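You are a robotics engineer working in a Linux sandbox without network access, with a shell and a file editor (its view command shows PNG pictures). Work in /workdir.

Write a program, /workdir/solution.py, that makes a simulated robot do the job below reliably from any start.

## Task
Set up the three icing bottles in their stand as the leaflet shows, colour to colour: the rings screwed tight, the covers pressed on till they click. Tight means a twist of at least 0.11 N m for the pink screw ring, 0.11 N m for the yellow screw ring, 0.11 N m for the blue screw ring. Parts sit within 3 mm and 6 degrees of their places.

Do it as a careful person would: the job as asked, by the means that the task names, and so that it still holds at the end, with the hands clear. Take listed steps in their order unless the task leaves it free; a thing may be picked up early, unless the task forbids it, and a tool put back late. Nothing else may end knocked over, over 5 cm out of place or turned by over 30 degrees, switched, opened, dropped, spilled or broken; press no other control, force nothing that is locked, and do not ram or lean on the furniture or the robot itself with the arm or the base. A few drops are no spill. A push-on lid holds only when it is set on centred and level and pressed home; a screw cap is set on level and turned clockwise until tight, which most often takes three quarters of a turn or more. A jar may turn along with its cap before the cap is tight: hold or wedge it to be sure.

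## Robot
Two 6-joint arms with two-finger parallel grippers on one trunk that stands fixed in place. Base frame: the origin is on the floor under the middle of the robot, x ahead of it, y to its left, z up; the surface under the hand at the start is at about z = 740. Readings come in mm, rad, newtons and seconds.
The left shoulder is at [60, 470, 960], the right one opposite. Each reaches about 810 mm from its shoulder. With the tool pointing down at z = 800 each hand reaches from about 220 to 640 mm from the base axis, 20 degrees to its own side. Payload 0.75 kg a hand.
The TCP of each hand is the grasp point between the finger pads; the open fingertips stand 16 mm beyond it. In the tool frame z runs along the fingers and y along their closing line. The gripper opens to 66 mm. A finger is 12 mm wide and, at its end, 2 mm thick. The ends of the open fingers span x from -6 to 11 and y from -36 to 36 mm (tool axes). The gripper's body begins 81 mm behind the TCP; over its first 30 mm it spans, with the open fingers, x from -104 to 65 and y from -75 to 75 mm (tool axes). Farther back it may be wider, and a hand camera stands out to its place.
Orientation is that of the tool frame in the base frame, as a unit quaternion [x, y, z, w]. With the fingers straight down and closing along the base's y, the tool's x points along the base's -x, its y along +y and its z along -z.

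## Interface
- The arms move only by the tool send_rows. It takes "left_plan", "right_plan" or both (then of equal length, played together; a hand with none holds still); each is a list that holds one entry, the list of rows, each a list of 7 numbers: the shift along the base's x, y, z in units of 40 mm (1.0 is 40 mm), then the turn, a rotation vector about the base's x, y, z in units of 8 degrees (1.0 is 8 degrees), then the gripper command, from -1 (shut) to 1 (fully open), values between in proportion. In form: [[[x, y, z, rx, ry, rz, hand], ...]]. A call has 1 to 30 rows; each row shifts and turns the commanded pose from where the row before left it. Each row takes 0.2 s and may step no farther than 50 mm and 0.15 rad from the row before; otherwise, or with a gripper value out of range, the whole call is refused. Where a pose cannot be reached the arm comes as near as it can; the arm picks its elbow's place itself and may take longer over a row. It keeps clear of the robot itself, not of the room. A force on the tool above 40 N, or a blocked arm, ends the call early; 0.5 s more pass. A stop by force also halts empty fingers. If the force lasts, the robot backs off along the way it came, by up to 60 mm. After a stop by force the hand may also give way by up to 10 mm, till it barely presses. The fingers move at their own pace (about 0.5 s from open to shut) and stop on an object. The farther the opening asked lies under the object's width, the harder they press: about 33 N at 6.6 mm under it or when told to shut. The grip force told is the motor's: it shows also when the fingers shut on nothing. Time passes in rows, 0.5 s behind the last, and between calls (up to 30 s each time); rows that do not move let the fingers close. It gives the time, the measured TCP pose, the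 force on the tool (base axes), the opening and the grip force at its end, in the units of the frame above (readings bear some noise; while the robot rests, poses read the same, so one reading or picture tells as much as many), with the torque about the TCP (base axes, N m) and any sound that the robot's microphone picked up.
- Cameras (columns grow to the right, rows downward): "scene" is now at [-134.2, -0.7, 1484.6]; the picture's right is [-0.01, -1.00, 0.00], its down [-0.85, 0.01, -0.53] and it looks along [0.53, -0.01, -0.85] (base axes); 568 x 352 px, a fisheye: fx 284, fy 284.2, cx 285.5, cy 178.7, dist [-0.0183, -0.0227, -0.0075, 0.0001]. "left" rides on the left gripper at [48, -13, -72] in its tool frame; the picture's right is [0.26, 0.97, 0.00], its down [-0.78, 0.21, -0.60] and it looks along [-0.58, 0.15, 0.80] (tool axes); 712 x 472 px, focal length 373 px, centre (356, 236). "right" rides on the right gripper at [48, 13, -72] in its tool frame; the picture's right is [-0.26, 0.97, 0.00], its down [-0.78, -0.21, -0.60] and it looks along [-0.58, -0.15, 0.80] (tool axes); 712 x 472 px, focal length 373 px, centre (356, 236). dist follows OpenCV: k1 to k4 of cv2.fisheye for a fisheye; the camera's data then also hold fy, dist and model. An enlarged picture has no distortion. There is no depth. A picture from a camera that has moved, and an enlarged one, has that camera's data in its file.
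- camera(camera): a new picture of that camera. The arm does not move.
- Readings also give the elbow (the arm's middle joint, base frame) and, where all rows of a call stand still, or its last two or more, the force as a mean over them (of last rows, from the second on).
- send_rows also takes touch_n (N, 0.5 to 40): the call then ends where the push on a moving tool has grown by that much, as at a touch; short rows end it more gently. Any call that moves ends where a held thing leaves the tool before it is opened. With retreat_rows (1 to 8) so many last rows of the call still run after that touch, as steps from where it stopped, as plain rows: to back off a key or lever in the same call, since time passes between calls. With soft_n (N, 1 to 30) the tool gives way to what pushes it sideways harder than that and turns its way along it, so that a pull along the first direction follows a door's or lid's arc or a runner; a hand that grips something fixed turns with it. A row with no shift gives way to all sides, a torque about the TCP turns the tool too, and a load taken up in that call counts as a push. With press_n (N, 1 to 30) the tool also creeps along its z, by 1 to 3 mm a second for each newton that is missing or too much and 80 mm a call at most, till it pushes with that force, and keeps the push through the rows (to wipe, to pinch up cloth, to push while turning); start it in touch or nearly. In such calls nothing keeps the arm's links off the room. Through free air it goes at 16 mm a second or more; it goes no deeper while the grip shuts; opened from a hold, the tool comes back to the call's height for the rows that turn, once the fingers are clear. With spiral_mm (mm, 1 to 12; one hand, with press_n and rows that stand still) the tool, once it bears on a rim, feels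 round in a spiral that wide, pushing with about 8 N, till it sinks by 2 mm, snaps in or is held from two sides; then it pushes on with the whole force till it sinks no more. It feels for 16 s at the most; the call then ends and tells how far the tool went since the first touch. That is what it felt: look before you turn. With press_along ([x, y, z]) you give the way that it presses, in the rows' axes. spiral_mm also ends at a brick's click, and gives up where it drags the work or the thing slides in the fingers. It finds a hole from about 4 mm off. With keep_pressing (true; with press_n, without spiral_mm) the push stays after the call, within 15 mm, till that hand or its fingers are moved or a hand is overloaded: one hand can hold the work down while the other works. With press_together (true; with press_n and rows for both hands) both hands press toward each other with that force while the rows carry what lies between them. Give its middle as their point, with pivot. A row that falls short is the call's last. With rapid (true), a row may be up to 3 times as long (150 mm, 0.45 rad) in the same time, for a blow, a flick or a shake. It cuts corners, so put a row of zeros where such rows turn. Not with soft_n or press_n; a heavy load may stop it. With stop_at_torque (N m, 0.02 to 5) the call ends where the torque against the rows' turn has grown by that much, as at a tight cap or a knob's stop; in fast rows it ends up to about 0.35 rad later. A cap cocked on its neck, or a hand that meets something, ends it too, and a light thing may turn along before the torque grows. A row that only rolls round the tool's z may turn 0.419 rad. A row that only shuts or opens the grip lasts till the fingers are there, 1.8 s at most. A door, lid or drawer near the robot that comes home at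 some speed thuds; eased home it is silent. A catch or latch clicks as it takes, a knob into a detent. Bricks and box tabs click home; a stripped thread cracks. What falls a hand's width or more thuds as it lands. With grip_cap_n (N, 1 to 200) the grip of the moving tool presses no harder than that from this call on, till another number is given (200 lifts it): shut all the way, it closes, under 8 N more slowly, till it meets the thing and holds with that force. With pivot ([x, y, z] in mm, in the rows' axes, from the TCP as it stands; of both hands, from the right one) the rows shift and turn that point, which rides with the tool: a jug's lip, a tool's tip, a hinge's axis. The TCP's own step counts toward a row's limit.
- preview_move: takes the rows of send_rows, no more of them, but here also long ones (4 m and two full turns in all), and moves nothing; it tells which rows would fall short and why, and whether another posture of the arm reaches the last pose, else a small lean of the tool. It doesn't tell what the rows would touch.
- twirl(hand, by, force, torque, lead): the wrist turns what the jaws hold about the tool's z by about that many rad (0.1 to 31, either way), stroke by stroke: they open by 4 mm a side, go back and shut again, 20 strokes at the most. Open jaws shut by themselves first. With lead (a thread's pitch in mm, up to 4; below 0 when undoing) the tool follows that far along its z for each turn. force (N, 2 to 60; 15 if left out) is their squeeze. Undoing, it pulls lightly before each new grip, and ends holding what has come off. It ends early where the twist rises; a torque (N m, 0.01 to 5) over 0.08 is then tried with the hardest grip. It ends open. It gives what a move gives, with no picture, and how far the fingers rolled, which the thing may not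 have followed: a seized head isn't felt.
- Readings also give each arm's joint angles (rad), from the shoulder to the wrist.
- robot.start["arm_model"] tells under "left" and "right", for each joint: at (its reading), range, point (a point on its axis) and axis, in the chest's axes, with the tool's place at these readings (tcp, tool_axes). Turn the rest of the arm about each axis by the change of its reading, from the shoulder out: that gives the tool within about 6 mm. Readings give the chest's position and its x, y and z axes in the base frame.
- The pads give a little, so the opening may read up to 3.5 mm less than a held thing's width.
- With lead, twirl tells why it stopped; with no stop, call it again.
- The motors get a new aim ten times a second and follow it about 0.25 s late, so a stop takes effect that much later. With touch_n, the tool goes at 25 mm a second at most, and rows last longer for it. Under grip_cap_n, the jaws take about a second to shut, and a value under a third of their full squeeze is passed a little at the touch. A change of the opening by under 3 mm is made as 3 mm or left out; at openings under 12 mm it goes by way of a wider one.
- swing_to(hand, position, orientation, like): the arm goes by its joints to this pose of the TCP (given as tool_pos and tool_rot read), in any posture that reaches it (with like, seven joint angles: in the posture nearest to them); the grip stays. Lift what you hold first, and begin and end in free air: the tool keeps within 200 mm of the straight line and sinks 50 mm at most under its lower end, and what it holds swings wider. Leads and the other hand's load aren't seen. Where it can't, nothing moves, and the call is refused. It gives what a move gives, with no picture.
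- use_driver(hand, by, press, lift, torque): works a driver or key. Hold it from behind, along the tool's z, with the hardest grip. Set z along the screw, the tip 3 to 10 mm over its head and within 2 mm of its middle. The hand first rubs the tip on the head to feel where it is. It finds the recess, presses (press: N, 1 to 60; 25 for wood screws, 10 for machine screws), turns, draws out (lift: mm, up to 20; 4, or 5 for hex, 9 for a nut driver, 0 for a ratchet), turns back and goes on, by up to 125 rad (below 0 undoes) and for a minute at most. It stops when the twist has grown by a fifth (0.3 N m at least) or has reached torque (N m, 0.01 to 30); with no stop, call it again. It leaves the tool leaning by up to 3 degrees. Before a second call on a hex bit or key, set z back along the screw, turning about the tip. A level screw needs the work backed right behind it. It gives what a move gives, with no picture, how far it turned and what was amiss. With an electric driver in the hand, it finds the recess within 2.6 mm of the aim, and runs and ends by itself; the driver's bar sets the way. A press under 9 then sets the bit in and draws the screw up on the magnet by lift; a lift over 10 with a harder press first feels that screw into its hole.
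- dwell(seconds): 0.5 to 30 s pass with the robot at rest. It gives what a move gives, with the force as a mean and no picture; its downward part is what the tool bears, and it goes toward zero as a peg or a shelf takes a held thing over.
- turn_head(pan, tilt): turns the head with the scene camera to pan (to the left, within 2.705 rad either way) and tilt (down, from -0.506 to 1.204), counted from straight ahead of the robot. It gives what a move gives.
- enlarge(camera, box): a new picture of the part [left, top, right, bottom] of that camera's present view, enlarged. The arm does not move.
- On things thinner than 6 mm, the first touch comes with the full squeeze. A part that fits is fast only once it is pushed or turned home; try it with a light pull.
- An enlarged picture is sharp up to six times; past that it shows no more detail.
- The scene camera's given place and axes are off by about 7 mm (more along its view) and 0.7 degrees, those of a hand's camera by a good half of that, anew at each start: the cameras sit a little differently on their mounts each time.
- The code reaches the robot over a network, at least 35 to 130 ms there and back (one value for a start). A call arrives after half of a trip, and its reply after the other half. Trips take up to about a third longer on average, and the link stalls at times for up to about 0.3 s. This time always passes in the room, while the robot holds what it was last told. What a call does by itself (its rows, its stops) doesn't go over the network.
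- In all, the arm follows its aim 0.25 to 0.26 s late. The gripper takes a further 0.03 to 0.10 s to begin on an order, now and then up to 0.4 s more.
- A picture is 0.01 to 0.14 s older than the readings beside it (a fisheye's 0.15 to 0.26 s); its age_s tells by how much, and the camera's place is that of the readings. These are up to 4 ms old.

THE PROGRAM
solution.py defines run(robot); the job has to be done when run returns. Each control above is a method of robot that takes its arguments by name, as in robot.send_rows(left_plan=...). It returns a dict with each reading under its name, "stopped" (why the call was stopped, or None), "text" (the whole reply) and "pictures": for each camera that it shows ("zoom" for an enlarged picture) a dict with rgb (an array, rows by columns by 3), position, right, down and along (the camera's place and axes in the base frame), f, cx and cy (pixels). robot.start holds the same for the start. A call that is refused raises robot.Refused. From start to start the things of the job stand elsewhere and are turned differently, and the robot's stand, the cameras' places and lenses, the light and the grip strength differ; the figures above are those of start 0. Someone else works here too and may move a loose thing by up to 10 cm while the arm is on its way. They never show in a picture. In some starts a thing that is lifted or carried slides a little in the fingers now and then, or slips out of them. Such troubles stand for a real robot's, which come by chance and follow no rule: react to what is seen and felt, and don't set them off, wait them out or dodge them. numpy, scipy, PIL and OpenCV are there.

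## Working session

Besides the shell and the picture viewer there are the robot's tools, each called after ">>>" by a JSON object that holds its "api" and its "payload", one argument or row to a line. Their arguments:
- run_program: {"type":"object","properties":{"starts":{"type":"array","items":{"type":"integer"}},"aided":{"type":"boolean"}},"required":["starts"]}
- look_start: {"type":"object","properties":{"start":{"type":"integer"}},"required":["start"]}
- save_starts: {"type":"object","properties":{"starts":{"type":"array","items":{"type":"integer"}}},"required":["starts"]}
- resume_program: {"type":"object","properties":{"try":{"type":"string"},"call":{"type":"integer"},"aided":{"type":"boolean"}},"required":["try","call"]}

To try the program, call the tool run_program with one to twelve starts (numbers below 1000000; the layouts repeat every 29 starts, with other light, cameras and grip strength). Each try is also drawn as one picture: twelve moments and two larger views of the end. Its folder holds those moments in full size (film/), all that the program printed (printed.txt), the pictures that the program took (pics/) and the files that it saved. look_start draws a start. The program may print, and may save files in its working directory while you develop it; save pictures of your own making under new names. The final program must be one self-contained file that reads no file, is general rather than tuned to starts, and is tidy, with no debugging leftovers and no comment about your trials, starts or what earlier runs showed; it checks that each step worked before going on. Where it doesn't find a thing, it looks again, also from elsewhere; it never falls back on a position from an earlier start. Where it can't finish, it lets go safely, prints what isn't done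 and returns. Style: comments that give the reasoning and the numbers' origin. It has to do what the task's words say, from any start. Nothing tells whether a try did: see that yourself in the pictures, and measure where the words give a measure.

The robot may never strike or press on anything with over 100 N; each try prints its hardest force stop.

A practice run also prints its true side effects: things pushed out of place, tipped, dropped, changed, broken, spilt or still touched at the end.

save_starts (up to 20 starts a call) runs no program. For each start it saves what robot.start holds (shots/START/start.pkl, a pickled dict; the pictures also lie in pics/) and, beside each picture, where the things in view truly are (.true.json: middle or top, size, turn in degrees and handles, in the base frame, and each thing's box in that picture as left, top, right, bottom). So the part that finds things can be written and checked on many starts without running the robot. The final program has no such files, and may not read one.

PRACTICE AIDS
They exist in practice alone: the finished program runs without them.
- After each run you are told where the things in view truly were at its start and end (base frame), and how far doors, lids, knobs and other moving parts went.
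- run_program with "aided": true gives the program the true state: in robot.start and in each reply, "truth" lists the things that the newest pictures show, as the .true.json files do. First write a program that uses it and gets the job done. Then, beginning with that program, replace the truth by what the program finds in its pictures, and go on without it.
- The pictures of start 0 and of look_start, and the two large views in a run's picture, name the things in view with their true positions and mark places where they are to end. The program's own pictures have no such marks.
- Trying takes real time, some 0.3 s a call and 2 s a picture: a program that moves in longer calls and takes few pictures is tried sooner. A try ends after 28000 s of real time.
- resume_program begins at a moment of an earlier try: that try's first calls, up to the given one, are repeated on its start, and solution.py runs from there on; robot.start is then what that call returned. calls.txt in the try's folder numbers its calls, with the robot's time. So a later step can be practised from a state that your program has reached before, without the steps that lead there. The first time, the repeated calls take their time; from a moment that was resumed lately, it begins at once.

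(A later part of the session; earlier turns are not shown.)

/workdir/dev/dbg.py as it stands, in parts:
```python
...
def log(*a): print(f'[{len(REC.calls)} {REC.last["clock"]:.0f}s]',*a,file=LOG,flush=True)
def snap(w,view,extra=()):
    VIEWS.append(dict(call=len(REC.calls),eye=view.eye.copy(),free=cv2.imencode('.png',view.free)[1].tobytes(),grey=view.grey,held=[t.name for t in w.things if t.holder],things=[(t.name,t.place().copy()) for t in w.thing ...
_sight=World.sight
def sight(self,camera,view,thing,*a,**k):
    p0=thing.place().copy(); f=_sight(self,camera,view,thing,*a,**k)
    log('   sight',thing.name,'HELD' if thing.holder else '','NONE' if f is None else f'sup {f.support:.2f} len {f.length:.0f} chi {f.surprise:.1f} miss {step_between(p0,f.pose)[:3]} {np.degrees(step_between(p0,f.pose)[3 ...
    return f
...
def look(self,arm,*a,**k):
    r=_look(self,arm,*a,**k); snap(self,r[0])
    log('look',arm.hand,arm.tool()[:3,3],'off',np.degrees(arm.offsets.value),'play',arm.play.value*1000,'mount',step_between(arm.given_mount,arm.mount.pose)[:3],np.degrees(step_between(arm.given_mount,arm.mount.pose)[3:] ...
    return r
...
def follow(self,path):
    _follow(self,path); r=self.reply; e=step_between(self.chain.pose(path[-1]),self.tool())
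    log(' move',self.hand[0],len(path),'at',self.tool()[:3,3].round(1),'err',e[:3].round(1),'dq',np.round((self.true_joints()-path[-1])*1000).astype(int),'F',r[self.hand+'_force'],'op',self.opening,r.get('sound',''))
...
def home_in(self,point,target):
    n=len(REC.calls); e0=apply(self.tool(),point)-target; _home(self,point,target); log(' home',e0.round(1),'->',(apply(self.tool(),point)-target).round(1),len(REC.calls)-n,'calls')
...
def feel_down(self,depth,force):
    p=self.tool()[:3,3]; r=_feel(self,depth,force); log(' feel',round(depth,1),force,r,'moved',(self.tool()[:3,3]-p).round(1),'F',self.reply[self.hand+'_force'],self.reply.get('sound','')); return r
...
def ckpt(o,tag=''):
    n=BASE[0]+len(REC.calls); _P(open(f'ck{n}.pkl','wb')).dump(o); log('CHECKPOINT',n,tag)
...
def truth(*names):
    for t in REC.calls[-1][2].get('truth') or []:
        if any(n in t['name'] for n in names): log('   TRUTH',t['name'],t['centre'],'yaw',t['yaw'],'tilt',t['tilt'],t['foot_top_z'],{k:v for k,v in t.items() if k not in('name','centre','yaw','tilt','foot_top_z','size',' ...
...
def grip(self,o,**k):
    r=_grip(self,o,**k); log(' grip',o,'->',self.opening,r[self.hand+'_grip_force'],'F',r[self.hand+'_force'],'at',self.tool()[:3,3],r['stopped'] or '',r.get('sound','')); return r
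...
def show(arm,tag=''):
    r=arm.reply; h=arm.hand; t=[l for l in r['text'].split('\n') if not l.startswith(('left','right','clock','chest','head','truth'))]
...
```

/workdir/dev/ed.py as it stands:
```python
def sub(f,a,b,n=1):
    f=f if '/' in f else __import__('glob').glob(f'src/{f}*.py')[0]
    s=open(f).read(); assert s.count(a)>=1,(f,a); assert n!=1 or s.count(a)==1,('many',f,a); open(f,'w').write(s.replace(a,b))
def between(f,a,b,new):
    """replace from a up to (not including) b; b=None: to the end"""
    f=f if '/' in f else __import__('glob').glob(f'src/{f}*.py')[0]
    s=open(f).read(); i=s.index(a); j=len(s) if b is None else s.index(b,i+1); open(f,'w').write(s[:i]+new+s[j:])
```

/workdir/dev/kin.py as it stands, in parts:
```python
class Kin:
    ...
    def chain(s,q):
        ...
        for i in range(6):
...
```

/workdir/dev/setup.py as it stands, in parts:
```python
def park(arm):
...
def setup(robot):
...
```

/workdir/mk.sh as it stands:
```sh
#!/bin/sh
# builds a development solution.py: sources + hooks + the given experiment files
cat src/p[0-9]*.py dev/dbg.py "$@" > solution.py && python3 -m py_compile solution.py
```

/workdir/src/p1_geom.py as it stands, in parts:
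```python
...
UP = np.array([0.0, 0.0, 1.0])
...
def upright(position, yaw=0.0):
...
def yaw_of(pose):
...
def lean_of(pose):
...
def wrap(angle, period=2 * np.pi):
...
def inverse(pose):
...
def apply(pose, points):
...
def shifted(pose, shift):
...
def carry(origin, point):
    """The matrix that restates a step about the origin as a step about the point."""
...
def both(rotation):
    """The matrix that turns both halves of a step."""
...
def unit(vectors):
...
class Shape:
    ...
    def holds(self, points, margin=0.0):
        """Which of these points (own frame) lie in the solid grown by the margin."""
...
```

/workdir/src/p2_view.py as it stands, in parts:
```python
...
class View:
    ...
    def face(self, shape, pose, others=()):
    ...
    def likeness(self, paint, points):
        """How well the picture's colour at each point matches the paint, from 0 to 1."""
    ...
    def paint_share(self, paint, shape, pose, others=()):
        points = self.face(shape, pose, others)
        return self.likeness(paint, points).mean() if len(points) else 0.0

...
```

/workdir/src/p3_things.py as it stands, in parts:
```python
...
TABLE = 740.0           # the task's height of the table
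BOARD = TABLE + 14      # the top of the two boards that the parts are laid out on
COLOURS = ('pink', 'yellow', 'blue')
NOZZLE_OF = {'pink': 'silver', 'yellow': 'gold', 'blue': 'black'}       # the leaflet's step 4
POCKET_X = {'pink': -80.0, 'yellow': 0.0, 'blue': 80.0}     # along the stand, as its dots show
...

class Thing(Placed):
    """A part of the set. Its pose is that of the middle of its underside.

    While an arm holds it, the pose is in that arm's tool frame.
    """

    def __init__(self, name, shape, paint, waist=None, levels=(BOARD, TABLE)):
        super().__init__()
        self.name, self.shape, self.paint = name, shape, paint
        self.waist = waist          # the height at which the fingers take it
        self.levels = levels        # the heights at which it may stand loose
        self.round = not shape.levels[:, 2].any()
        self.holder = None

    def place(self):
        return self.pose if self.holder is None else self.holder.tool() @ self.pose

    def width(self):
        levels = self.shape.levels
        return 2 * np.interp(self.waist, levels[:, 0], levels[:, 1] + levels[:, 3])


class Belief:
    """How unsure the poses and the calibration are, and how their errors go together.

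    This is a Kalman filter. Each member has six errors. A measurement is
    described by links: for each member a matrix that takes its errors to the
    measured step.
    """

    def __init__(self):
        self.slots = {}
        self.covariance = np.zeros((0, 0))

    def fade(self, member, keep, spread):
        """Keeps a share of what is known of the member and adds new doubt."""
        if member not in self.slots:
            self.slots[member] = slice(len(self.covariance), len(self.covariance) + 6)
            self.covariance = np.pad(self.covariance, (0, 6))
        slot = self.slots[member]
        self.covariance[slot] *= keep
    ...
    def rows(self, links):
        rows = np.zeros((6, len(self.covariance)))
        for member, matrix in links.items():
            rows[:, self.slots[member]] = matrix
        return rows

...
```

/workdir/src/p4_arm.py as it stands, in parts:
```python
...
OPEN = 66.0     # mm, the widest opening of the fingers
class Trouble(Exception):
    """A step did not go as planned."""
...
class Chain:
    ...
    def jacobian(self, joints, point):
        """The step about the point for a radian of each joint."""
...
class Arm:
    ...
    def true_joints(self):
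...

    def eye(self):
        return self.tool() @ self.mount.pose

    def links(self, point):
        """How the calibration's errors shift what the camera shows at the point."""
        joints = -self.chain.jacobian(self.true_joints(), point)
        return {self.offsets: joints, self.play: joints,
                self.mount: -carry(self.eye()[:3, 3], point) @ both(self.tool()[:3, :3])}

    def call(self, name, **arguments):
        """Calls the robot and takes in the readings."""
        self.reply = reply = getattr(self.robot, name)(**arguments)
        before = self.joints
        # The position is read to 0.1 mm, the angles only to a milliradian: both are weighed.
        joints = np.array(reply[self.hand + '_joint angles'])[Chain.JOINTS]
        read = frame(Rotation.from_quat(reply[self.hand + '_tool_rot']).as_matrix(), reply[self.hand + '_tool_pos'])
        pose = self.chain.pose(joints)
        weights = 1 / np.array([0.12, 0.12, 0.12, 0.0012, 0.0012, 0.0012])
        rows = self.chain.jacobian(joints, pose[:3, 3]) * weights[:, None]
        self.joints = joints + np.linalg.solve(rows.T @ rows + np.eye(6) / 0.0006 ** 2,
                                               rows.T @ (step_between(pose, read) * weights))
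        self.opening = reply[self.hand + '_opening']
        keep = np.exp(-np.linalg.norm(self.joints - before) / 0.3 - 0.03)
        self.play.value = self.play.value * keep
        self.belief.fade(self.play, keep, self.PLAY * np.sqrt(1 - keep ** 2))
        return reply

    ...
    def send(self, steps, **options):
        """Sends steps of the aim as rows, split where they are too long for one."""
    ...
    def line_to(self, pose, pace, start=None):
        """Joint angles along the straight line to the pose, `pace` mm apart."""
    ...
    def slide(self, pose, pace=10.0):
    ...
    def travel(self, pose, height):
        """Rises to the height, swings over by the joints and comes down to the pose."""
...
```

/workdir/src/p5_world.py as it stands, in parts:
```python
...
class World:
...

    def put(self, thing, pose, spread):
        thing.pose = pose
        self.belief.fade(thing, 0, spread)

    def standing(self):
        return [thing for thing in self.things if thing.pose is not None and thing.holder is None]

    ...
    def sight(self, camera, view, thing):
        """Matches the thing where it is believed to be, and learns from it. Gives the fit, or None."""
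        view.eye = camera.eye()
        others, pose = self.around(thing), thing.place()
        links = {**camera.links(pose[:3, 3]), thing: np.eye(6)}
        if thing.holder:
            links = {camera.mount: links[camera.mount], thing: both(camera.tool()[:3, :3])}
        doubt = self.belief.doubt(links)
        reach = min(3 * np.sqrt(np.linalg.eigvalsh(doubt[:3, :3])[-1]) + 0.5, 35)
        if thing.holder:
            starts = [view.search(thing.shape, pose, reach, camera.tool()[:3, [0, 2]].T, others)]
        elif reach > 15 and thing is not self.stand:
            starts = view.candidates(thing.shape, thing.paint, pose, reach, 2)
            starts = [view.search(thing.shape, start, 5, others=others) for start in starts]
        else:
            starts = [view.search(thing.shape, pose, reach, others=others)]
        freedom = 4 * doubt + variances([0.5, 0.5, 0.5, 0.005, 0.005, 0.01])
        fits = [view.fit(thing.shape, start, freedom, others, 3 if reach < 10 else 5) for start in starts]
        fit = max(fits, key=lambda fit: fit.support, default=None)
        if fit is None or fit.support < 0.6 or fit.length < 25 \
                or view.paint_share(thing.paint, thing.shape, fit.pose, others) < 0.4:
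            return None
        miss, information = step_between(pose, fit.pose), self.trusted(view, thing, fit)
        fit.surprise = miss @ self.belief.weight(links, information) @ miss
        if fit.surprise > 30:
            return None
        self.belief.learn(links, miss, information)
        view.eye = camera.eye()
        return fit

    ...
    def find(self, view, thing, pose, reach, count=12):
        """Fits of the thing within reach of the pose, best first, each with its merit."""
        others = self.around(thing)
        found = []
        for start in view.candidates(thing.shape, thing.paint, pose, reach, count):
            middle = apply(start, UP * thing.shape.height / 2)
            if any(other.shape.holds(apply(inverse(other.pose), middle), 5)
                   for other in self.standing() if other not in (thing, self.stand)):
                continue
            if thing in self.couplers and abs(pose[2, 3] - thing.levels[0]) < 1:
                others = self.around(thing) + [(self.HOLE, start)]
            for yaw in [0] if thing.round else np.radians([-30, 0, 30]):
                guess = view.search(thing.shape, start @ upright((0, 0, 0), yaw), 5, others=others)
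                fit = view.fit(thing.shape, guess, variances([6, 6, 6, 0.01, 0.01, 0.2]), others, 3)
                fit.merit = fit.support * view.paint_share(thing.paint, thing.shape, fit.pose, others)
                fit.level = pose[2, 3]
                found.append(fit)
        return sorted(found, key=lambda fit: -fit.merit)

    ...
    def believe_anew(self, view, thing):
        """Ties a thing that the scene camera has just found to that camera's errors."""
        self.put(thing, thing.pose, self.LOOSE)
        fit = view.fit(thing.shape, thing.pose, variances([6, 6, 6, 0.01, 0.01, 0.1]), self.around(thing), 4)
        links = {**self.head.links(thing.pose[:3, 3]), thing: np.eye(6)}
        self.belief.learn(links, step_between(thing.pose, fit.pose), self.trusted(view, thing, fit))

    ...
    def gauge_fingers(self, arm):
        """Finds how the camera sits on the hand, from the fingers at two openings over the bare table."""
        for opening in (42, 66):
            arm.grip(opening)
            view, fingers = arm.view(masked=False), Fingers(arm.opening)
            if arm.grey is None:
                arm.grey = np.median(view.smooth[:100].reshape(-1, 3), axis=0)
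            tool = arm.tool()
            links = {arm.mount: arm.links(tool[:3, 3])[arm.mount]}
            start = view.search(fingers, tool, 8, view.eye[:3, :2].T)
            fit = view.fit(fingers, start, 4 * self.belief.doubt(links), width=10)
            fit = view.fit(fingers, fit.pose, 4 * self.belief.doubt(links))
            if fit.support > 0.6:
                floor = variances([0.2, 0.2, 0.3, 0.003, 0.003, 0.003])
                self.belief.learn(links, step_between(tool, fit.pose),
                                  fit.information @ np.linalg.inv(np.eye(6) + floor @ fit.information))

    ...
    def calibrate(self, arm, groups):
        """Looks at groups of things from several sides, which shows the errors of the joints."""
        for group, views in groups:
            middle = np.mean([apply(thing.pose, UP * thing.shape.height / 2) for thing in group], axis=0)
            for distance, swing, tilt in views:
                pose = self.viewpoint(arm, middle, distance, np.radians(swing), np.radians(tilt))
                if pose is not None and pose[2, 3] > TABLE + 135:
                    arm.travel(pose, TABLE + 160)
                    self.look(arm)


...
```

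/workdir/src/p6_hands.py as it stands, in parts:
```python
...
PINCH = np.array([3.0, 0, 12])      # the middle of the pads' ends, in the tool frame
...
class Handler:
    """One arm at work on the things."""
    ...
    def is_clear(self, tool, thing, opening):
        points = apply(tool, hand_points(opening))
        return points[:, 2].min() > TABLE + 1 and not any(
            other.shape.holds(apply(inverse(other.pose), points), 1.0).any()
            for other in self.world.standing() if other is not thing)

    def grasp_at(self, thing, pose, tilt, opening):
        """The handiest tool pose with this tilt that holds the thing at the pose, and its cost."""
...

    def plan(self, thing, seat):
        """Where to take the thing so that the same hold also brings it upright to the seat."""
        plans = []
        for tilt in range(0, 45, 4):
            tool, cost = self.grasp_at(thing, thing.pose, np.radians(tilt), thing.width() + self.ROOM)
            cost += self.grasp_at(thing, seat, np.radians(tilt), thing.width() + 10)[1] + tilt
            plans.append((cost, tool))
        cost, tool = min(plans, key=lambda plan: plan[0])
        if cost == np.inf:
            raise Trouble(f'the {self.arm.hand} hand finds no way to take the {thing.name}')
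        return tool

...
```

View /workdir/tmp/m.png

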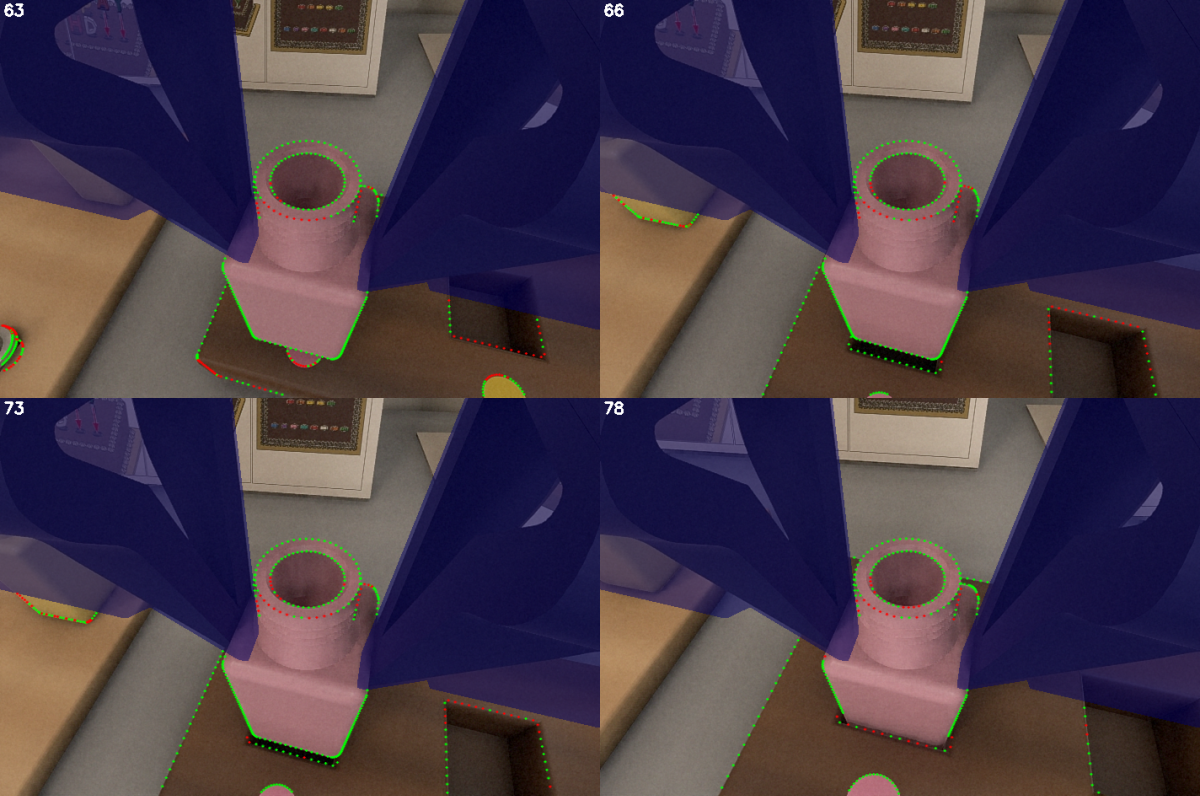

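```bash
cd /workdir && cp -r src tmp/src_017 && cat > tmp/e.py <<'E'
exec(open('dev/ed.py').read())
sub('p2',"""        points = self.face(shape, pose, others)
        return self.likeness(paint, points).mean() if len(points) else 0.0""",
"""        \"\"\"How much of the side in view has this paint; a half if the side is hidden.\"\"\"
        points = self.face(shape, pose, others)
        return self.likeness(paint, points).mean() if len(points) > 2 else 0.5""")
between('p3','class Thing(Placed):','class Belief:','''class Thing(Placed):
    """A part of the set. Its pose is that of the middle of its underside.

    The pose is in the frame of the holder: the arm that grips it, the part
    that it has been set on, or None for a thing that stands loose.
    """

    def __init__(self, name, shape, paint, waist=None, levels=(BOARD, TABLE)):
        super().__init__()
        self.name, self.shape, self.paint = name, shape, paint
        self.waist = waist          # the height at which the fingers take it
        self.levels = levels        # the heights at which it may stand loose
        self.round = not shape.levels[:, 2].any()
        self.holder = None

    def place(self):
        return self.pose if self.holder is None else self.holder.place() @ self.pose

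    def links(self, point):
        """How its own errors and those of its holders shift the point."""
        own = carry(self.place()[:3, 3], point)
        if self.holder is None:
            return [(self, own)]
        return [(self, own @ both(self.holder.place()[:3, :3]))] + self.holder.links(point)

    def in_hand(self):
        return isinstance(self.holder, Arm)

    def middle(self):
        return apply(self.place(), UP * self.shape.height / 2)

    def top(self):
        return apply(self.place(), UP * self.shape.height)[2]

    def width(self):
        levels = self.shape.levels
        return 2 * np.interp(self.waist, levels[:, 0], levels[:, 1] + levels[:, 3])


class Seat:
    """Where a part belongs on another."""

    def __init__(self, base, position, entry):
        self.base, self.pose = base, upright(position)
        self.entry = entry      # how far above the seat the two first have to fit

    def place(self):
        return self.base.place() @ self.pose


''')
sub('p3',"""described by links: for each member a matrix that takes its errors to the
    measured step.""","""described by links: pairs of a member and the matrix that takes its errors
    to the measured step.""")
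sub('p3',"""in links.items():
            rows[:, self.slots[member]] = matrix""","""in links:
            rows[:, self.slots[member]] += matrix""")
between('p4','    def eye(self):','    def call(','''    place = tool

    def eye(self):
        return self.tool() @ self.mount.pose

    def links(self, point):
        """How the joints' errors shift a point that the hand carries."""
        joints = self.chain.jacobian(self.true_joints(), point)
        return [(self.offsets, joints), (self.play, joints)]

    def eye_links(self, point):
        """How the calibration's errors shift what the camera shows at the point."""
        mount = carry(self.eye()[:3, 3], point) @ both(self.tool()[:3, :3])
        return [(member, -matrix) for member, matrix in self.links(point) + [(self.mount, mount)]]

''')
sub('p5',"""    def put(self, thing, pose, spread):
        thing.pose = pose""","""    def put(self, thing, pose, spread, holder=None):
        thing.pose, thing.holder = pose, holder""")
sub('p5',"thing.pose is not None and thing.holder is None]","thing.pose is not None and not thing.in_hand()]")
sub('p5',"""        links = {**camera.links(pose[:3, 3]), thing: np.eye(6)}
        if thing.holder:
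            links = {camera.mount: links[camera.mount], thing: both(camera.tool()[:3, :3])}
""","""        links = thing.links(pose[:3, 3]) + camera.eye_links(pose[:3, 3])
""")
sub('p5',"        if thing.holder:\n            starts","        if thing.in_hand():\n            starts")
sub('p5',"other.shape.holds(apply(inverse(other.pose), middle), 5)","other.shape.holds(apply(inverse(other.place()), middle), 5)")
sub('p5',"links = {**self.head.links(thing.pose[:3, 3]), thing: np.eye(6)}","links = thing.links(thing.pose[:3, 3]) + self.head.eye_links(thing.pose[:3, 3])")
sub('p5',"links = {arm.mount: arm.links(tool[:3, 3])[arm.mount]}","links = arm.links(tool[:3, 3]) + arm.eye_links(tool[:3, 3])")
sub('p5',"np.mean([apply(thing.pose, UP * thing.shape.height / 2) for thing in group], axis=0)","np.mean([thing.middle() for thing in group], axis=0)")
sub('p5',"""    def links(self, point):
        return {self.place: -carry(self.eye()[:3, 3], point)}""","""    def eye_links(self, point):
        return [(self.place, -carry(self.eye()[:3, 3], point))]""")
sub('p6',"apply(inverse(other.pose), points)","apply(inverse(other.place()), points)")
between('p6','    def plan(self',None,'''    def plan(self, thing, goal):
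        """Where to take the thing so that the same hold also brings it upright to the goal."""
        plans = []
        for tilt in range(0, 45, 4):
            tool, cost = self.grasp_at(thing, thing.place(), np.radians(tilt), thing.width() + self.ROOM)
            cost += self.grasp_at(thing, goal, np.radians(tilt), thing.width() + 10)[1] + tilt
            plans.append((cost, tool))
        cost, tool = min(plans, key=lambda plan: plan[0])
        if cost == np.inf:
            raise Trouble(f'the {self.arm.hand} hand finds no way to take the {thing.name}')
        return tool

    def top_near(self, point, radius):
        """The height of the tallest thing that stands within this radius of the point."""
        return max([TABLE] + [thing.top() for thing in self.world.standing()
                              if np.linalg.norm((thing.middle() - point)[:2]) < radius + thing.shape.radius])

    def cruise(self):
        """A height of the TCP at which the hand and its load pass over everything."""
        hanging = [thing.waist + 14 for thing in self.world.things if thing.holder is self.arm]
        return max(thing.top() for thing in self.world.standing()) + 20 + max([20] + hanging)

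    def come_down(self, tool, point, height):
        """Goes over the tool pose, this high, and then down to it, steering the point (tool frame)."""
        arm = self.arm
        path = arm.line_to(shifted(tool, UP * max(height, 28)), 10)
        path += arm.line_to(shifted(tool, UP * 28), 6, path[-1])
        arm.follow(path + arm.line_to(shifted(tool, UP * 18), 3, path[-1]))
        arm.home_in(point, apply(tool, point))

    # ---- taking

    def take_hold(self, thing, goal):
        """Brings the open fingers round the thing and shuts them."""
        world, arm = self.world, self.arm
        arm.asked_opening = min(thing.width() + self.ROOM, OPEN)
        tool = self.plan(thing, goal)
        hover = self.top_near(thing.middle(), 15) - apply(tool, PINCH)[2] + 20
        arm.travel(shifted(tool, UP * (hover + 15)), self.cruise())
        world.belief.fade(thing, 1, [1, 1, 0, 0, 0, 0.02] if thing.holder else [2, 2, 0, 0, 0, 0.05])
        if not world.look(arm)[1].get(thing):
            raise Trouble(f'the {thing.name} is not where it was')
        self.come_down(self.plan(thing, goal), PINCH, hover)
        world.belief.fade(thing, 1, [0.5, 0.5, 0, 0, 0, 0.01])
        if not world.look(arm)[1].get(thing):
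            raise Trouble(f'the {thing.name} is not between the fingers')
        arm.grip(0)
        if abs(arm.opening + 1 - thing.width()) > 4:
            raise Trouble(f'the fingers have missed the {thing.name}')

    def pick(self, thing, seat):
        world, arm = self.world, self.arm
        self.take_hold(thing, seat.place())
        held = inverse(arm.tool()) @ thing.place()
        held[1, 3] -= apply(held, UP * thing.waist)[1]
        world.put(thing, held, [0.7, 0.4, 0.7, 0.03, 0.03, 0.02], arm)
        arm.slide(shifted(arm.tool(), UP * 12), 3)
        arm.slide(shifted(arm.tool(), UP * 25), 8)
        if not world.look(arm)[1].get(thing):
            raise Trouble(f'the {thing.name} is not in the hand')

    # ---- setting down

    def tool_for(self, thing, goal):
        """The tool pose that brings the held thing to the goal."""
        tilt = np.arccos(abs(thing.pose[2, 2]))
        wish = self.grasp_at(thing, goal, tilt, thing.width() + 10)[0]
        if wish is None:
            raise Trouble(f'the {self.arm.hand} hand finds no way to set the {thing.name} in its place')
        yaw = yaw_of(wish @ thing.pose)
        if not thing.round:
            yaw += wrap(yaw_of(goal) - yaw, np.pi / 2)
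        return upright(goal[:3, 3], yaw) @ inverse(thing.pose)

    def look_at_both(self, thing, seat):
        """Looks afresh at the held thing and at what it is to go on."""
        world = self.world
        world.belief.fade(world.stand, 1, [0.7, 0.7, 0.1, 0, 0, 0.002])
        world.belief.fade(thing, 1, [0.3, 0.1, 0.3, 0.005, 0.01, 0.005])
        fits = world.look(self.arm)[1]
        if not fits.get(thing):
            raise Trouble(f'the {thing.name} is not in the hand')
        return fits.get(world.stand) or fits.get(seat.base)

    def line_up(self, thing, seat):
        """Brings the held thing to just above where it enters its seat."""
        arm = self.arm
        tool = self.tool_for(thing, seat.place())
        clear = self.top_near(seat.place()[:3, 3], 5) - seat.place()[2, 3]
        # The held thing hides what lies right under it, so the first look is from a little behind.
        arm.travel(shifted(tool, UP * (clear + 30) + 28 * unit(tool[:3, 0] * (1, 1, 0))), self.cruise())
        if not self.look_at_both(thing, seat):
            raise Trouble(f'the {seat.base.name} is not where it was')
        height = clear + 15 - seat.entry
        for _ in range(3):
            self.come_down(shifted(self.tool_for(thing, seat.place()), UP * (seat.entry + 3)), thing.pose[:3, 3], height)
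            self.look_at_both(thing, seat)
            if np.linalg.norm(self.miss(thing, seat)[:2]) < 0.9:
                break
            height = 0

    @staticmethod
    def miss(thing, seat):
        return thing.place()[:3, 3] - seat.place()[:3, 3]

    def lower(self, thing, seat, force):
        """Lowers the held thing until it is stopped. Tells whether it has reached the seat."""
        for _ in range(3):
            if self.arm.feel_down(self.miss(thing, seat)[2] + 8, force):
                break
        return self.miss(thing, seat)[2] < 2

    def release(self, thing, seat):
        arm = self.arm
        pose = inverse(seat.base.place()) @ thing.place()
        yaw = yaw_of(pose) if thing.round else yaw_of(pose) - wrap(yaw_of(pose), np.pi / 2)
        self.world.put(thing, upright(seat.pose[:3, 3], yaw), [0.4, 0.4, 1.0, 0.01, 0.01, 0.02], seat.base)
        self.let_go(thing)

    def let_go(self, thing):
        arm = self.arm
        arm.grip(min(thing.width() + 14, OPEN))
        arm.slide(shifted(arm.tool(), UP * (self.top_near(thing.middle(), 15) - apply(arm.tool(), PINCH)[2] + 18)), 8)
''')
sub('dev/dbg.py',"held=[t.name for t in w.things if t.holder]","held=[t.name for t in w.things if t.in_hand()]")
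sub('dev/dbg.py',"'HELD' if thing.holder else ''","'HELD' if thing.in_hand() else ''")
E
python3 tmp/e.py
cat > dev/f1.py <<'E'
def relax(arm):
    arm.send([np.zeros(6)]*8,press_n=1,press_along=[0,0,-1]); show(arm,' relaxed')
def insert(h,thing,seat,*tag):
    w,arm=h.world,h.arm
    h.line_up(thing,seat); truth(*tag); log('MISS',thing.name,h.miss(thing,seat),'held',thing.pose[:3,3],'lean',np.degrees(lean_of(thing.place())).round(1)); ckpt(w,'above '+thing.name)
    ok=h.lower(thing,seat,4); log('LOWER',thing.name,ok,h.miss(thing,seat))
    if not ok:
        h.look_at_both(thing,seat); truth(*tag)
        ok=h.lower(thing,seat,8); log('LOWER2',thing.name,ok,h.miss(thing,seat))
    if not ok:
        arm.send([np.zeros(6)]*3,press_n=8,press_along=[0,0,-1],spiral_mm=4); show(arm,'SPIRAL'); log('AFTER',h.miss(thing,seat)); relax(arm)
        h.look_at_both(thing,seat); truth(*tag)
    h.release(thing,seat); w.look(arm); truth(*tag); log('NOW',thing.name,thing.pose[:3,3],np.degrees(lean_of(thing.pose)).round(1)); ckpt(w,'placed '+thing.name)
def drag(h,goal):
    w,arm=h.world,h.arm; b=w.bottles['yellow']; b.waist=54
    h.take_hold(b,goal@b.pose); truth('stand'); ckpt(w,'holding stand')
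    hold=inverse(w.stand.pose)@arm.tool(); p0=w.stand.pose
    mid=upright((p0[:3,3]+goal[:3,3])/2,yaw_of(p0)); mid[:2,3]=(370,max(p0[1,3],goal[1,3]))
    for pose in (mid,goal):
        arm.slide(shifted(pose@hold,UP*2),8); show(arm,'DRAG')
        w.put(w.stand,upright((*(arm.tool()@inverse(hold))[:2,3],TABLE),yaw_of(arm.tool()@inverse(hold))),[3,3,.2,.002,.002,.05]); w.look(arm); truth('stand','yellow icing')
    arm.feel_down(8,4); h.let_go(b); w.belief.fade(w.stand,1,[1,1,0,0,0,.01]); w.look(arm); truth('stand','icing','coupler'); ckpt(w,'dragged')
def main(robot):
    w=setup(robot); ckpt(w,'setup'); h=Handler(w,w.left)
    for c in COLOURS:
        b=w.bottles[c]; seat=Seat(w.stand,(POCKET_X[c],0,14),26)
        h.pick(b,seat); truth(c+' icing'); insert(h,b,seat,c+' icing','stand')
    for c,t in zip(COLOURS,w.couplers):
        seat=Seat(w.bottles[c],(0,0,72),10)
        h.pick(t,seat); truth('coupler'); insert(h,t,seat,c+' icing','coupler')
    drag(h,upright((340,-60,TABLE),-np.pi/2)); park(w.left); h=Handler(w,w.right)
    for c in COLOURS:
        t=w.nozzles[c]; seat=Seat(w.bottles[c],(0,0,85),11)
        h.pick(t,seat); truth(NOZZLE_OF[c]); insert(h,t,seat,c+' icing',NOZZLE_OF[c])
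    print('done',len(REC.calls))
E
./mk.sh dev/setup.py dev/f1.py
```

```text
(no output)
```

>>> {"api": "run_program", "payload": {
  "starts": [0,1,2,3,4,5],
  "aided": true
}}

```text
start 0: the program ran to its end; ended at 339 s after 191 calls; force stops 0; side effects: ib coupler1 is still touched; ib coupler1 does not stay where it was left; picture: runs/018_start0/film.png
truly, at the start (base frame, mm): bottle stand middle [525.0, 107.0, 760.0], turned -98.0 degrees; pink icing bottle middle [605.0, 407.0, 795.0], turned -96.0 degrees; white coupler middle [497.0, 488.0, 759.0], turned -96.0 degrees; silver nozzle middle [473.0, -243.0, 771.0], turned -90.0 degrees; yellow icing bottle middle [598.0, 338.0, 795.0], turned -96.0 degrees; white coupler middle [490.0, 419.0, 759.0], turned -96.0 degrees; gold nozzle middle [473.0, -103.0, 771.0], turned -90.0 degrees; blue icing bottle middle [611.0, 477.0, 795.0], turned -96.0 degrees; white coupler middle [483.0, 349.0, 759.0], turned -96.0 degrees; black nozzle middle [473.0, -173.0, 771.0], turned -90.0 degrees; pink screw ring middle [548.0, -103.0, 767.0], turned 90.0 degrees; pink nozzle cover middle [623.0, -173.0, 772.0], turned 90.0 degrees; yellow screw ring middle [548.0, -173.0, 767.0], turned 90.0 degrees; yellow nozzle cover middle [623.0, -243.0, 772.0], turned 90.0 degrees; blue screw ring middle [548.0, -243.0, 767.0], turned 90.0 degrees; blue nozzle cover middle [623.0, -103.0, 772.0], turned 90.0 degrees
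truly, at the end (base frame, mm): bottle stand middle [525.0, 107.0, 760.0], turned -98.0 degrees; pink icing bottle middle [535.0, 187.0, 795.0], turned -98.0 degrees; white coupler middle [535.0, 187.0, 838.0], turned -129.0 degrees; silver nozzle middle [473.0, -243.0, 771.0], turned -90.0 degrees; yellow icing bottle middle [525.0, 106.0, 795.0], turned -98.0 degrees; white coupler middle [504.0, 125.0, 869.0], turned -127.0 degrees; gold nozzle middle [473.0, -103.0, 771.0], turned -90.0 degrees; blue icing bottle middle [515.0, 27.0, 795.0], turned -98.0 degrees; pink screw ring middle [548.0, -103.0, 767.0], turned 90.0 degrees; pink nozzle cover middle [623.0, -173.0, 772.0], turned 90.0 degrees; yellow screw ring middle [548.0, -173.0, 767.0], turned 90.0 degrees; yellow nozzle cover middle [623.0, -243.0, 772.0], turned 90.0 degrees; blue screw ring middle [548.0, -243.0, 767.0], turned 90.0 degrees; blue nozzle cover middle [623.0, -103.0, 772.0], turned 90.0 degrees; bottle board middle [550.0, 413.0, 747.0], turned -96.0 degrees; nozzle board middle [548.0, -173.0, 747.0], turned -90.0 degrees
EXC Trouble('the coupler is not in the hand')

start 1: the program ran to its end; ended at 414 s after 249 calls; force stops 0; side effects: ib coupler2 is still touched; picture: runs/018_start1/film.png
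truly, at the start (base frame, mm): bottle stand middle [523.0, 115.0, 760.0], turned -92.0 degrees; pink icing bottle middle [630.0, 423.0, 795.0], turned -83.0 degrees; silver nozzle middle [473.0, -243.0, 771.0], turned -90.0 degrees; yellow icing bottle middle [639.0, 353.0, 795.0], turned -83.0 degrees; gold nozzle middle [473.0, -103.0, 771.0], turned -90.0 degrees; blue icing bottle middle [621.0, 492.0, 795.0], turned -83.0 degrees; black nozzle middle [473.0, -173.0, 771.0], turned -90.0 degrees; pink screw ring middle [548.0, -103.0, 767.0], turned 90.0 degrees; pink nozzle cover middle [623.0, -173.0, 772.0], turned 90.0 degrees; yellow screw ring middle [548.0, -173.0, 767.0], turned 90.0 degrees; yellow nozzle cover middle [623.0, -243.0, 772.0], turned 90.0 degrees; blue screw ring middle [548.0, -243.0, 767.0], turned 90.0 degrees; blue nozzle cover middle [623.0, -103.0, 772.0], turned 90.0 degrees; nozzle board middle [548.0, -173.0, 747.0], turned -90.0 degrees
truly, at the end (base frame, mm): bottle stand middle [523.0, 115.0, 760.0], turned -92.0 degrees; pink icing bottle middle [525.0, 195.0, 795.0], turned -92.0 degrees; white coupler middle [524.0, 114.0, 838.0], turned -121.0 degrees; silver nozzle middle [473.0, -243.0, 771.0], turned -90.0 degrees; yellow icing bottle middle [524.0, 114.0, 795.0], turned -92.0 degrees; gold nozzle middle [473.0, -103.0, 771.0], turned -90.0 degrees; blue icing bottle middle [521.0, 34.0, 795.0], turned -92.0 degrees; white coupler middle [521.0, 35.0, 850.0], turned -64.0 degrees; black nozzle middle [473.0, -173.0, 771.0], turned -90.0 degrees; pink screw ring middle [548.0, -103.0, 767.0], turned 90.0 degrees; pink nozzle cover middle [623.0, -173.0, 772.0], turned 90.0 degrees; yellow screw ring middle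 [548.0, -173.0, 767.0], turned 90.0 degrees; yellow nozzle cover middle [623.0, -243.0, 772.0], turned 90.0 degrees; blue screw ring middle [548.0, -243.0, 767.0], turned 90.0 degrees; blue nozzle cover middle [623.0, -103.0, 772.0], turned 90.0 degrees; nozzle board middle [548.0, -173.0, 747.0], turned -90.0 degrees
EXC Trouble('the coupler is not in the hand')

start 2: the program ran to its end; ended at 369 s after 219 calls; force stops 0; side effects: ib coupler1 is still touched; picture: runs/018_start2/film.png
truly, at the start (base frame, mm): bottle stand middle [511.0, 111.0, 760.0], turned -95.0 degrees; pink icing bottle middle [640.0, 413.0, 795.0], turned -93.0 degrees; silver nozzle middle [473.0, -243.0, 771.0], turned -90.0 degrees; yellow icing bottle middle [637.0, 343.0, 795.0], turned -93.0 degrees; gold nozzle middle [473.0, -103.0, 771.0], turned -90.0 degrees; blue icing bottle middle [644.0, 483.0, 795.0], turned -93.0 degrees; black nozzle middle [473.0, -173.0, 771.0], turned -90.0 degrees; pink screw ring middle [548.0, -103.0, 767.0], turned 90.0 degrees; pink nozzle cover middle [623.0, -173.0, 772.0], turned 90.0 degrees; yellow screw ring middle [548.0, -173.0, 767.0], turned 90.0 degrees; yellow nozzle cover middle [623.0, -243.0, 772.0], turned 90.0 degrees; blue screw ring middle [548.0, -243.0, 767.0], turned 90.0 degrees; blue nozzle cover middle [623.0, -103.0, 772.0], turned 90.0 degrees; nozzle board middle [548.0, -173.0, 747.0], turned -90.0 degrees
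truly, at the end (base frame, mm): bottle stand middle [511.0, 111.0, 760.0], turned -95.0 degrees; pink icing bottle middle [518.0, 190.0, 795.0], turned -95.0 degrees; white coupler middle [517.0, 190.0, 838.0], turned -127.0 degrees; silver nozzle middle [473.0, -243.0, 771.0], turned -90.0 degrees; yellow icing bottle middle [511.0, 110.0, 795.0], turned -95.0 degrees; white coupler middle [490.0, 128.0, 870.0], turned -126.0 degrees; gold nozzle middle [473.0, -103.0, 771.0], turned -90.0 degrees; blue icing bottle middle [504.0, 31.0, 795.0], turned -95.0 degrees; pink screw ring middle [548.0, -103.0, 767.0], turned 90.0 degrees; pink nozzle cover middle [623.0, -173.0, 772.0], turned 90.0 degrees; yellow screw ring middle [548.0, -173.0, 767.0], turned 90.0 degrees; yellow nozzle cover middle [623.0, -243.0, 772.0], turned 90.0 degrees; blue screw ring middle [548.0, -243.0, 767.0], turned 90.0 degrees; blue nozzle cover middle [623.0, -103.0, 772.0], turned 90.0 degrees; bottle board middle [584.0, 416.0, 747.0], turned -92.0 degrees; nozzle board middle [548.0, -173.0, 747.0], turned -90.0 degrees
EXC Trouble('the coupler is not in the hand')

start 3: the program ran to its end; ended at 500 s after 262 calls; force stops 0; side effects: none; picture: runs/018_start3/film.png
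truly, at the start (base frame, mm): bottle stand middle [520.0, 110.0, 760.0], turned -66.0 degrees; pink icing bottle middle [610.0, 408.0, 795.0], turned -97.0 degrees; silver nozzle middle [473.0, -243.0, 771.0], turned -90.0 degrees; yellow icing bottle middle [601.0, 339.0, 795.0], turned -97.0 degrees; gold nozzle middle [473.0, -103.0, 771.0], turned -90.0 degrees; blue icing bottle middle [619.0, 478.0, 795.0], turned -97.0 degrees; black nozzle middle [473.0, -173.0, 771.0], turned -90.0 degrees; pink screw ring middle [548.0, -103.0, 767.0], turned 90.0 degrees; pink nozzle cover middle [623.0, -173.0, 772.0], turned 90.0 degrees; yellow screw ring middle [548.0, -173.0, 767.0], turned 90.0 degrees; yellow nozzle cover middle [623.0, -243.0, 772.0], turned 90.0 degrees; blue screw ring middle [548.0, -243.0, 767.0], turned 90.0 degrees; blue nozzle cover middle [623.0, -103.0, 772.0], turned 90.0 degrees; nozzle board middle [548.0, -173.0, 747.0], turned -90.0 degrees
truly, at the end (base frame, mm): bottle stand middle [515.0, 115.0, 760.0], turned -66.0 degrees; pink icing bottle middle [482.0, 188.0, 795.0], turned -156.0 degrees; silver nozzle middle [473.0, -243.0, 771.0], turned -90.0 degrees; yellow icing bottle middle [507.0, 131.0, 798.0], turned -156.0 degrees; white coupler middle [529.0, 81.0, 792.0], turned -124.0 degrees; blue icing bottle middle [547.0, 42.0, 795.0], turned -156.0 degrees; white coupler middle [544.0, 45.0, 843.0], turned -102.0 degrees; black nozzle middle [473.0, -173.0, 771.0], turned -90.0 degrees; pink screw ring middle [548.0, -103.0, 767.0], turned 90.0 degrees; pink nozzle cover middle [623.0, -173.0, 772.0], turned 90.0 degrees; yellow screw ring middle [548.0, -173.0, 767.0], turned 90.0 degrees; yellow nozzle cover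 middle [623.0, -243.0, 772.0], turned 90.0 degrees; blue screw ring middle [548.0, -243.0, 767.0], turned 90.0 degrees; blue nozzle cover middle [623.0, -103.0, 772.0], turned 90.0 degrees; nozzle board middle [548.0, -173.0, 747.0], turned -90.0 degrees; bottle board middle [554.0, 415.0, 747.0], turned -98.0 degrees
EXC Trouble('the yellow bottle is not where it was')

start 4: the program ran to its end; ended at 226 s after 121 calls; force stops 0; side effects: ib bottle2 is still touched; picture: runs/018_start4/film.png
truly, at the start (base frame, mm): bottle stand middle [537.0, 135.0, 760.0], turned -68.0 degrees; pink icing bottle middle [639.0, 416.0, 795.0], turned -88.0 degrees; silver nozzle middle [473.0, -243.0, 771.0], turned -90.0 degrees; yellow icing bottle middle [642.0, 346.0, 795.0], turned -88.0 degrees; gold nozzle middle [473.0, -103.0, 771.0], turned -90.0 degrees; blue icing bottle middle [636.0, 486.0, 795.0], turned -88.0 degrees; black nozzle middle [473.0, -173.0, 771.0], turned -90.0 degrees; pink screw ring middle [548.0, -103.0, 767.0], turned 90.0 degrees; pink nozzle cover middle [623.0, -173.0, 772.0], turned 90.0 degrees; yellow screw ring middle [548.0, -173.0, 767.0], turned 90.0 degrees; yellow nozzle cover middle [623.0, -243.0, 772.0], turned 90.0 degrees; blue screw ring middle [548.0, -243.0, 767.0], turned 90.0 degrees; blue nozzle cover middle [623.0, -103.0, 772.0], turned 90.0 degrees; nozzle board middle [548.0, -173.0, 747.0], turned -90.0 degrees; teal t-shirt middle [629.0, -505.0, 775.0], its own corners (two of the hem, then the upper outer ends) [[710.0, -510.0, 742.0], [634.0, -528.0, 741.0], [613.0, -407.0, 741.0], [690.0, -578.0, 743.0]], the middle of its top edge [537.0, -453.0, 742.0], 17% lying open
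truly, at the end (base frame, mm): bottle stand middle [537.0, 135.0, 760.0], turned -68.0 degrees; pink icing bottle middle [508.0, 209.0, 795.0], turned -158.0 degrees; silver nozzle middle [473.0, -243.0, 771.0], turned -90.0 degrees; yellow icing bottle middle [536.0, 135.0, 795.0], turned -158.0 degrees; blue icing bottle middle [638.0, 487.0, 828.0], turned -88.0 degrees; pink screw ring middle [548.0, -103.0, 767.0], turned 90.0 degrees; pink nozzle cover middle [623.0, -173.0, 772.0], turned 90.0 degrees; yellow screw ring middle [548.0, -173.0, 767.0], turned 90.0 degrees; yellow nozzle cover middle [623.0, -243.0, 772.0], turned 90.0 degrees; blue screw ring middle [548.0, -243.0, 767.0], turned 90.0 degrees; blue nozzle cover middle [623.0, -103.0, 772.0], turned 90.0 degrees; bottle board middle [584.0, 414.0, 747.0], turned -88.0 degrees; blue washing tub middle [568.0, 642.0, 772.0], turned -90.0 degrees; red tea towel middle [567.0, 646.0, 763.0], its own corners [[450.0, 716.0, 775.0], [475.0, 564.0, 793.0], [669.0, 574.0, 779.0], [686.0, 711.0, 756.0]], 21% lying open; candle leaflet middle [837.0, 357.0, 873.0], turned -90.0 degrees; teal t-shirt middle [629.0, -505.0, 775.0], its own corners (two of the hem, then the upper outer ends) [[710.0, -510.0, 742.0], [634.0, -528.0, 741.0], [613.0, -407.0, 741.0], [690.0, -578.0, 743.0]], the middle of its top edge [537.0, -453.0, 742.0], 17% lying open
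EXC Trouble('the left hand finds no way to set the blue bottle in its place')

start 5: the program ran to its end; ended at 313 s after 174 calls; force stops 0; side effects: ib coupler1 is still touched; picture: runs/018_start5/film.png
truly, at the start (base frame, mm): bottle stand middle [501.0, 119.0, 760.0], turned -88.0 degrees; pink icing bottle middle [633.0, 426.0, 795.0], turned -81.0 degrees; silver nozzle middle [473.0, -243.0, 771.0], turned -90.0 degrees; yellow icing bottle middle [643.0, 357.0, 795.0], turned -81.0 degrees; gold nozzle middle [473.0, -103.0, 771.0], turned -90.0 degrees; blue icing bottle middle [622.0, 495.0, 795.0], turned -81.0 degrees; black nozzle middle [473.0, -173.0, 771.0], turned -90.0 degrees; pink screw ring middle [548.0, -103.0, 767.0], turned 90.0 degrees; pink nozzle cover middle [623.0, -173.0, 772.0], turned 90.0 degrees; yellow screw ring middle [548.0, -173.0, 767.0], turned 90.0 degrees; yellow nozzle cover middle [623.0, -243.0, 772.0], turned 90.0 degrees; blue screw ring middle [548.0, -243.0, 767.0], turned 90.0 degrees; blue nozzle cover middle [623.0, -103.0, 772.0], turned 90.0 degrees; nozzle board middle [548.0, -173.0, 747.0], turned -90.0 degrees; teal t-shirt middle [629.0, -505.0, 775.0], its own corners (two of the hem, then the upper outer ends) [[710.0, -510.0, 742.0], [634.0, -528.0, 741.0], [613.0, -407.0, 741.0], [690.0, -578.0, 743.0]], the middle of its top edge [537.0, -453.0, 742.0], 17% lying open
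truly, at the end (base frame, mm): bottle stand middle [494.0, 121.0, 760.0], turned -90.0 degrees; pink icing bottle middle [495.0, 201.0, 795.0], turned -90.0 degrees; silver nozzle middle [473.0, -243.0, 771.0], turned -90.0 degrees; yellow icing bottle middle [495.0, 121.0, 795.0], turned -90.0 degrees; white coupler middle [474.0, 215.0, 874.0], turned -109.0 degrees; blue icing bottle middle [494.0, 41.0, 795.0], turned 179.0 degrees; white coupler middle [531.0, 340.0, 759.0], turned -81.0 degrees; pink screw ring middle [548.0, -103.0, 767.0], turned 90.0 degrees; pink nozzle cover middle [623.0, -173.0, 772.0], turned 90.0 degrees; yellow screw ring middle [548.0, -173.0, 767.0], turned 90.0 degrees; yellow nozzle cover middle [623.0, -243.0, 772.0], turned 90.0 degrees; blue screw ring middle [548.0, -243.0, 767.0], turned 90.0 degrees; blue nozzle cover middle [623.0, -103.0, 772.0], turned 90.0 degrees; bottle board middle [579.0, 418.0, 747.0], turned -81.0 degrees; teal t-shirt middle [629.0, -505.0, 775.0], its own corners (two of the hem, then the upper outer ends) [[710.0, -510.0, 742.0], [634.0, -528.0, 741.0], [613.0, -407.0, 741.0], [690.0, -578.0, 743.0]], the middle of its top edge [537.0, -453.0, 742.0], 17% lying open; candle leaflet middle [837.0, 357.0, 873.0], turned -90.0 degrees
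EXC Trouble('the pink bottle is not where it was')
```

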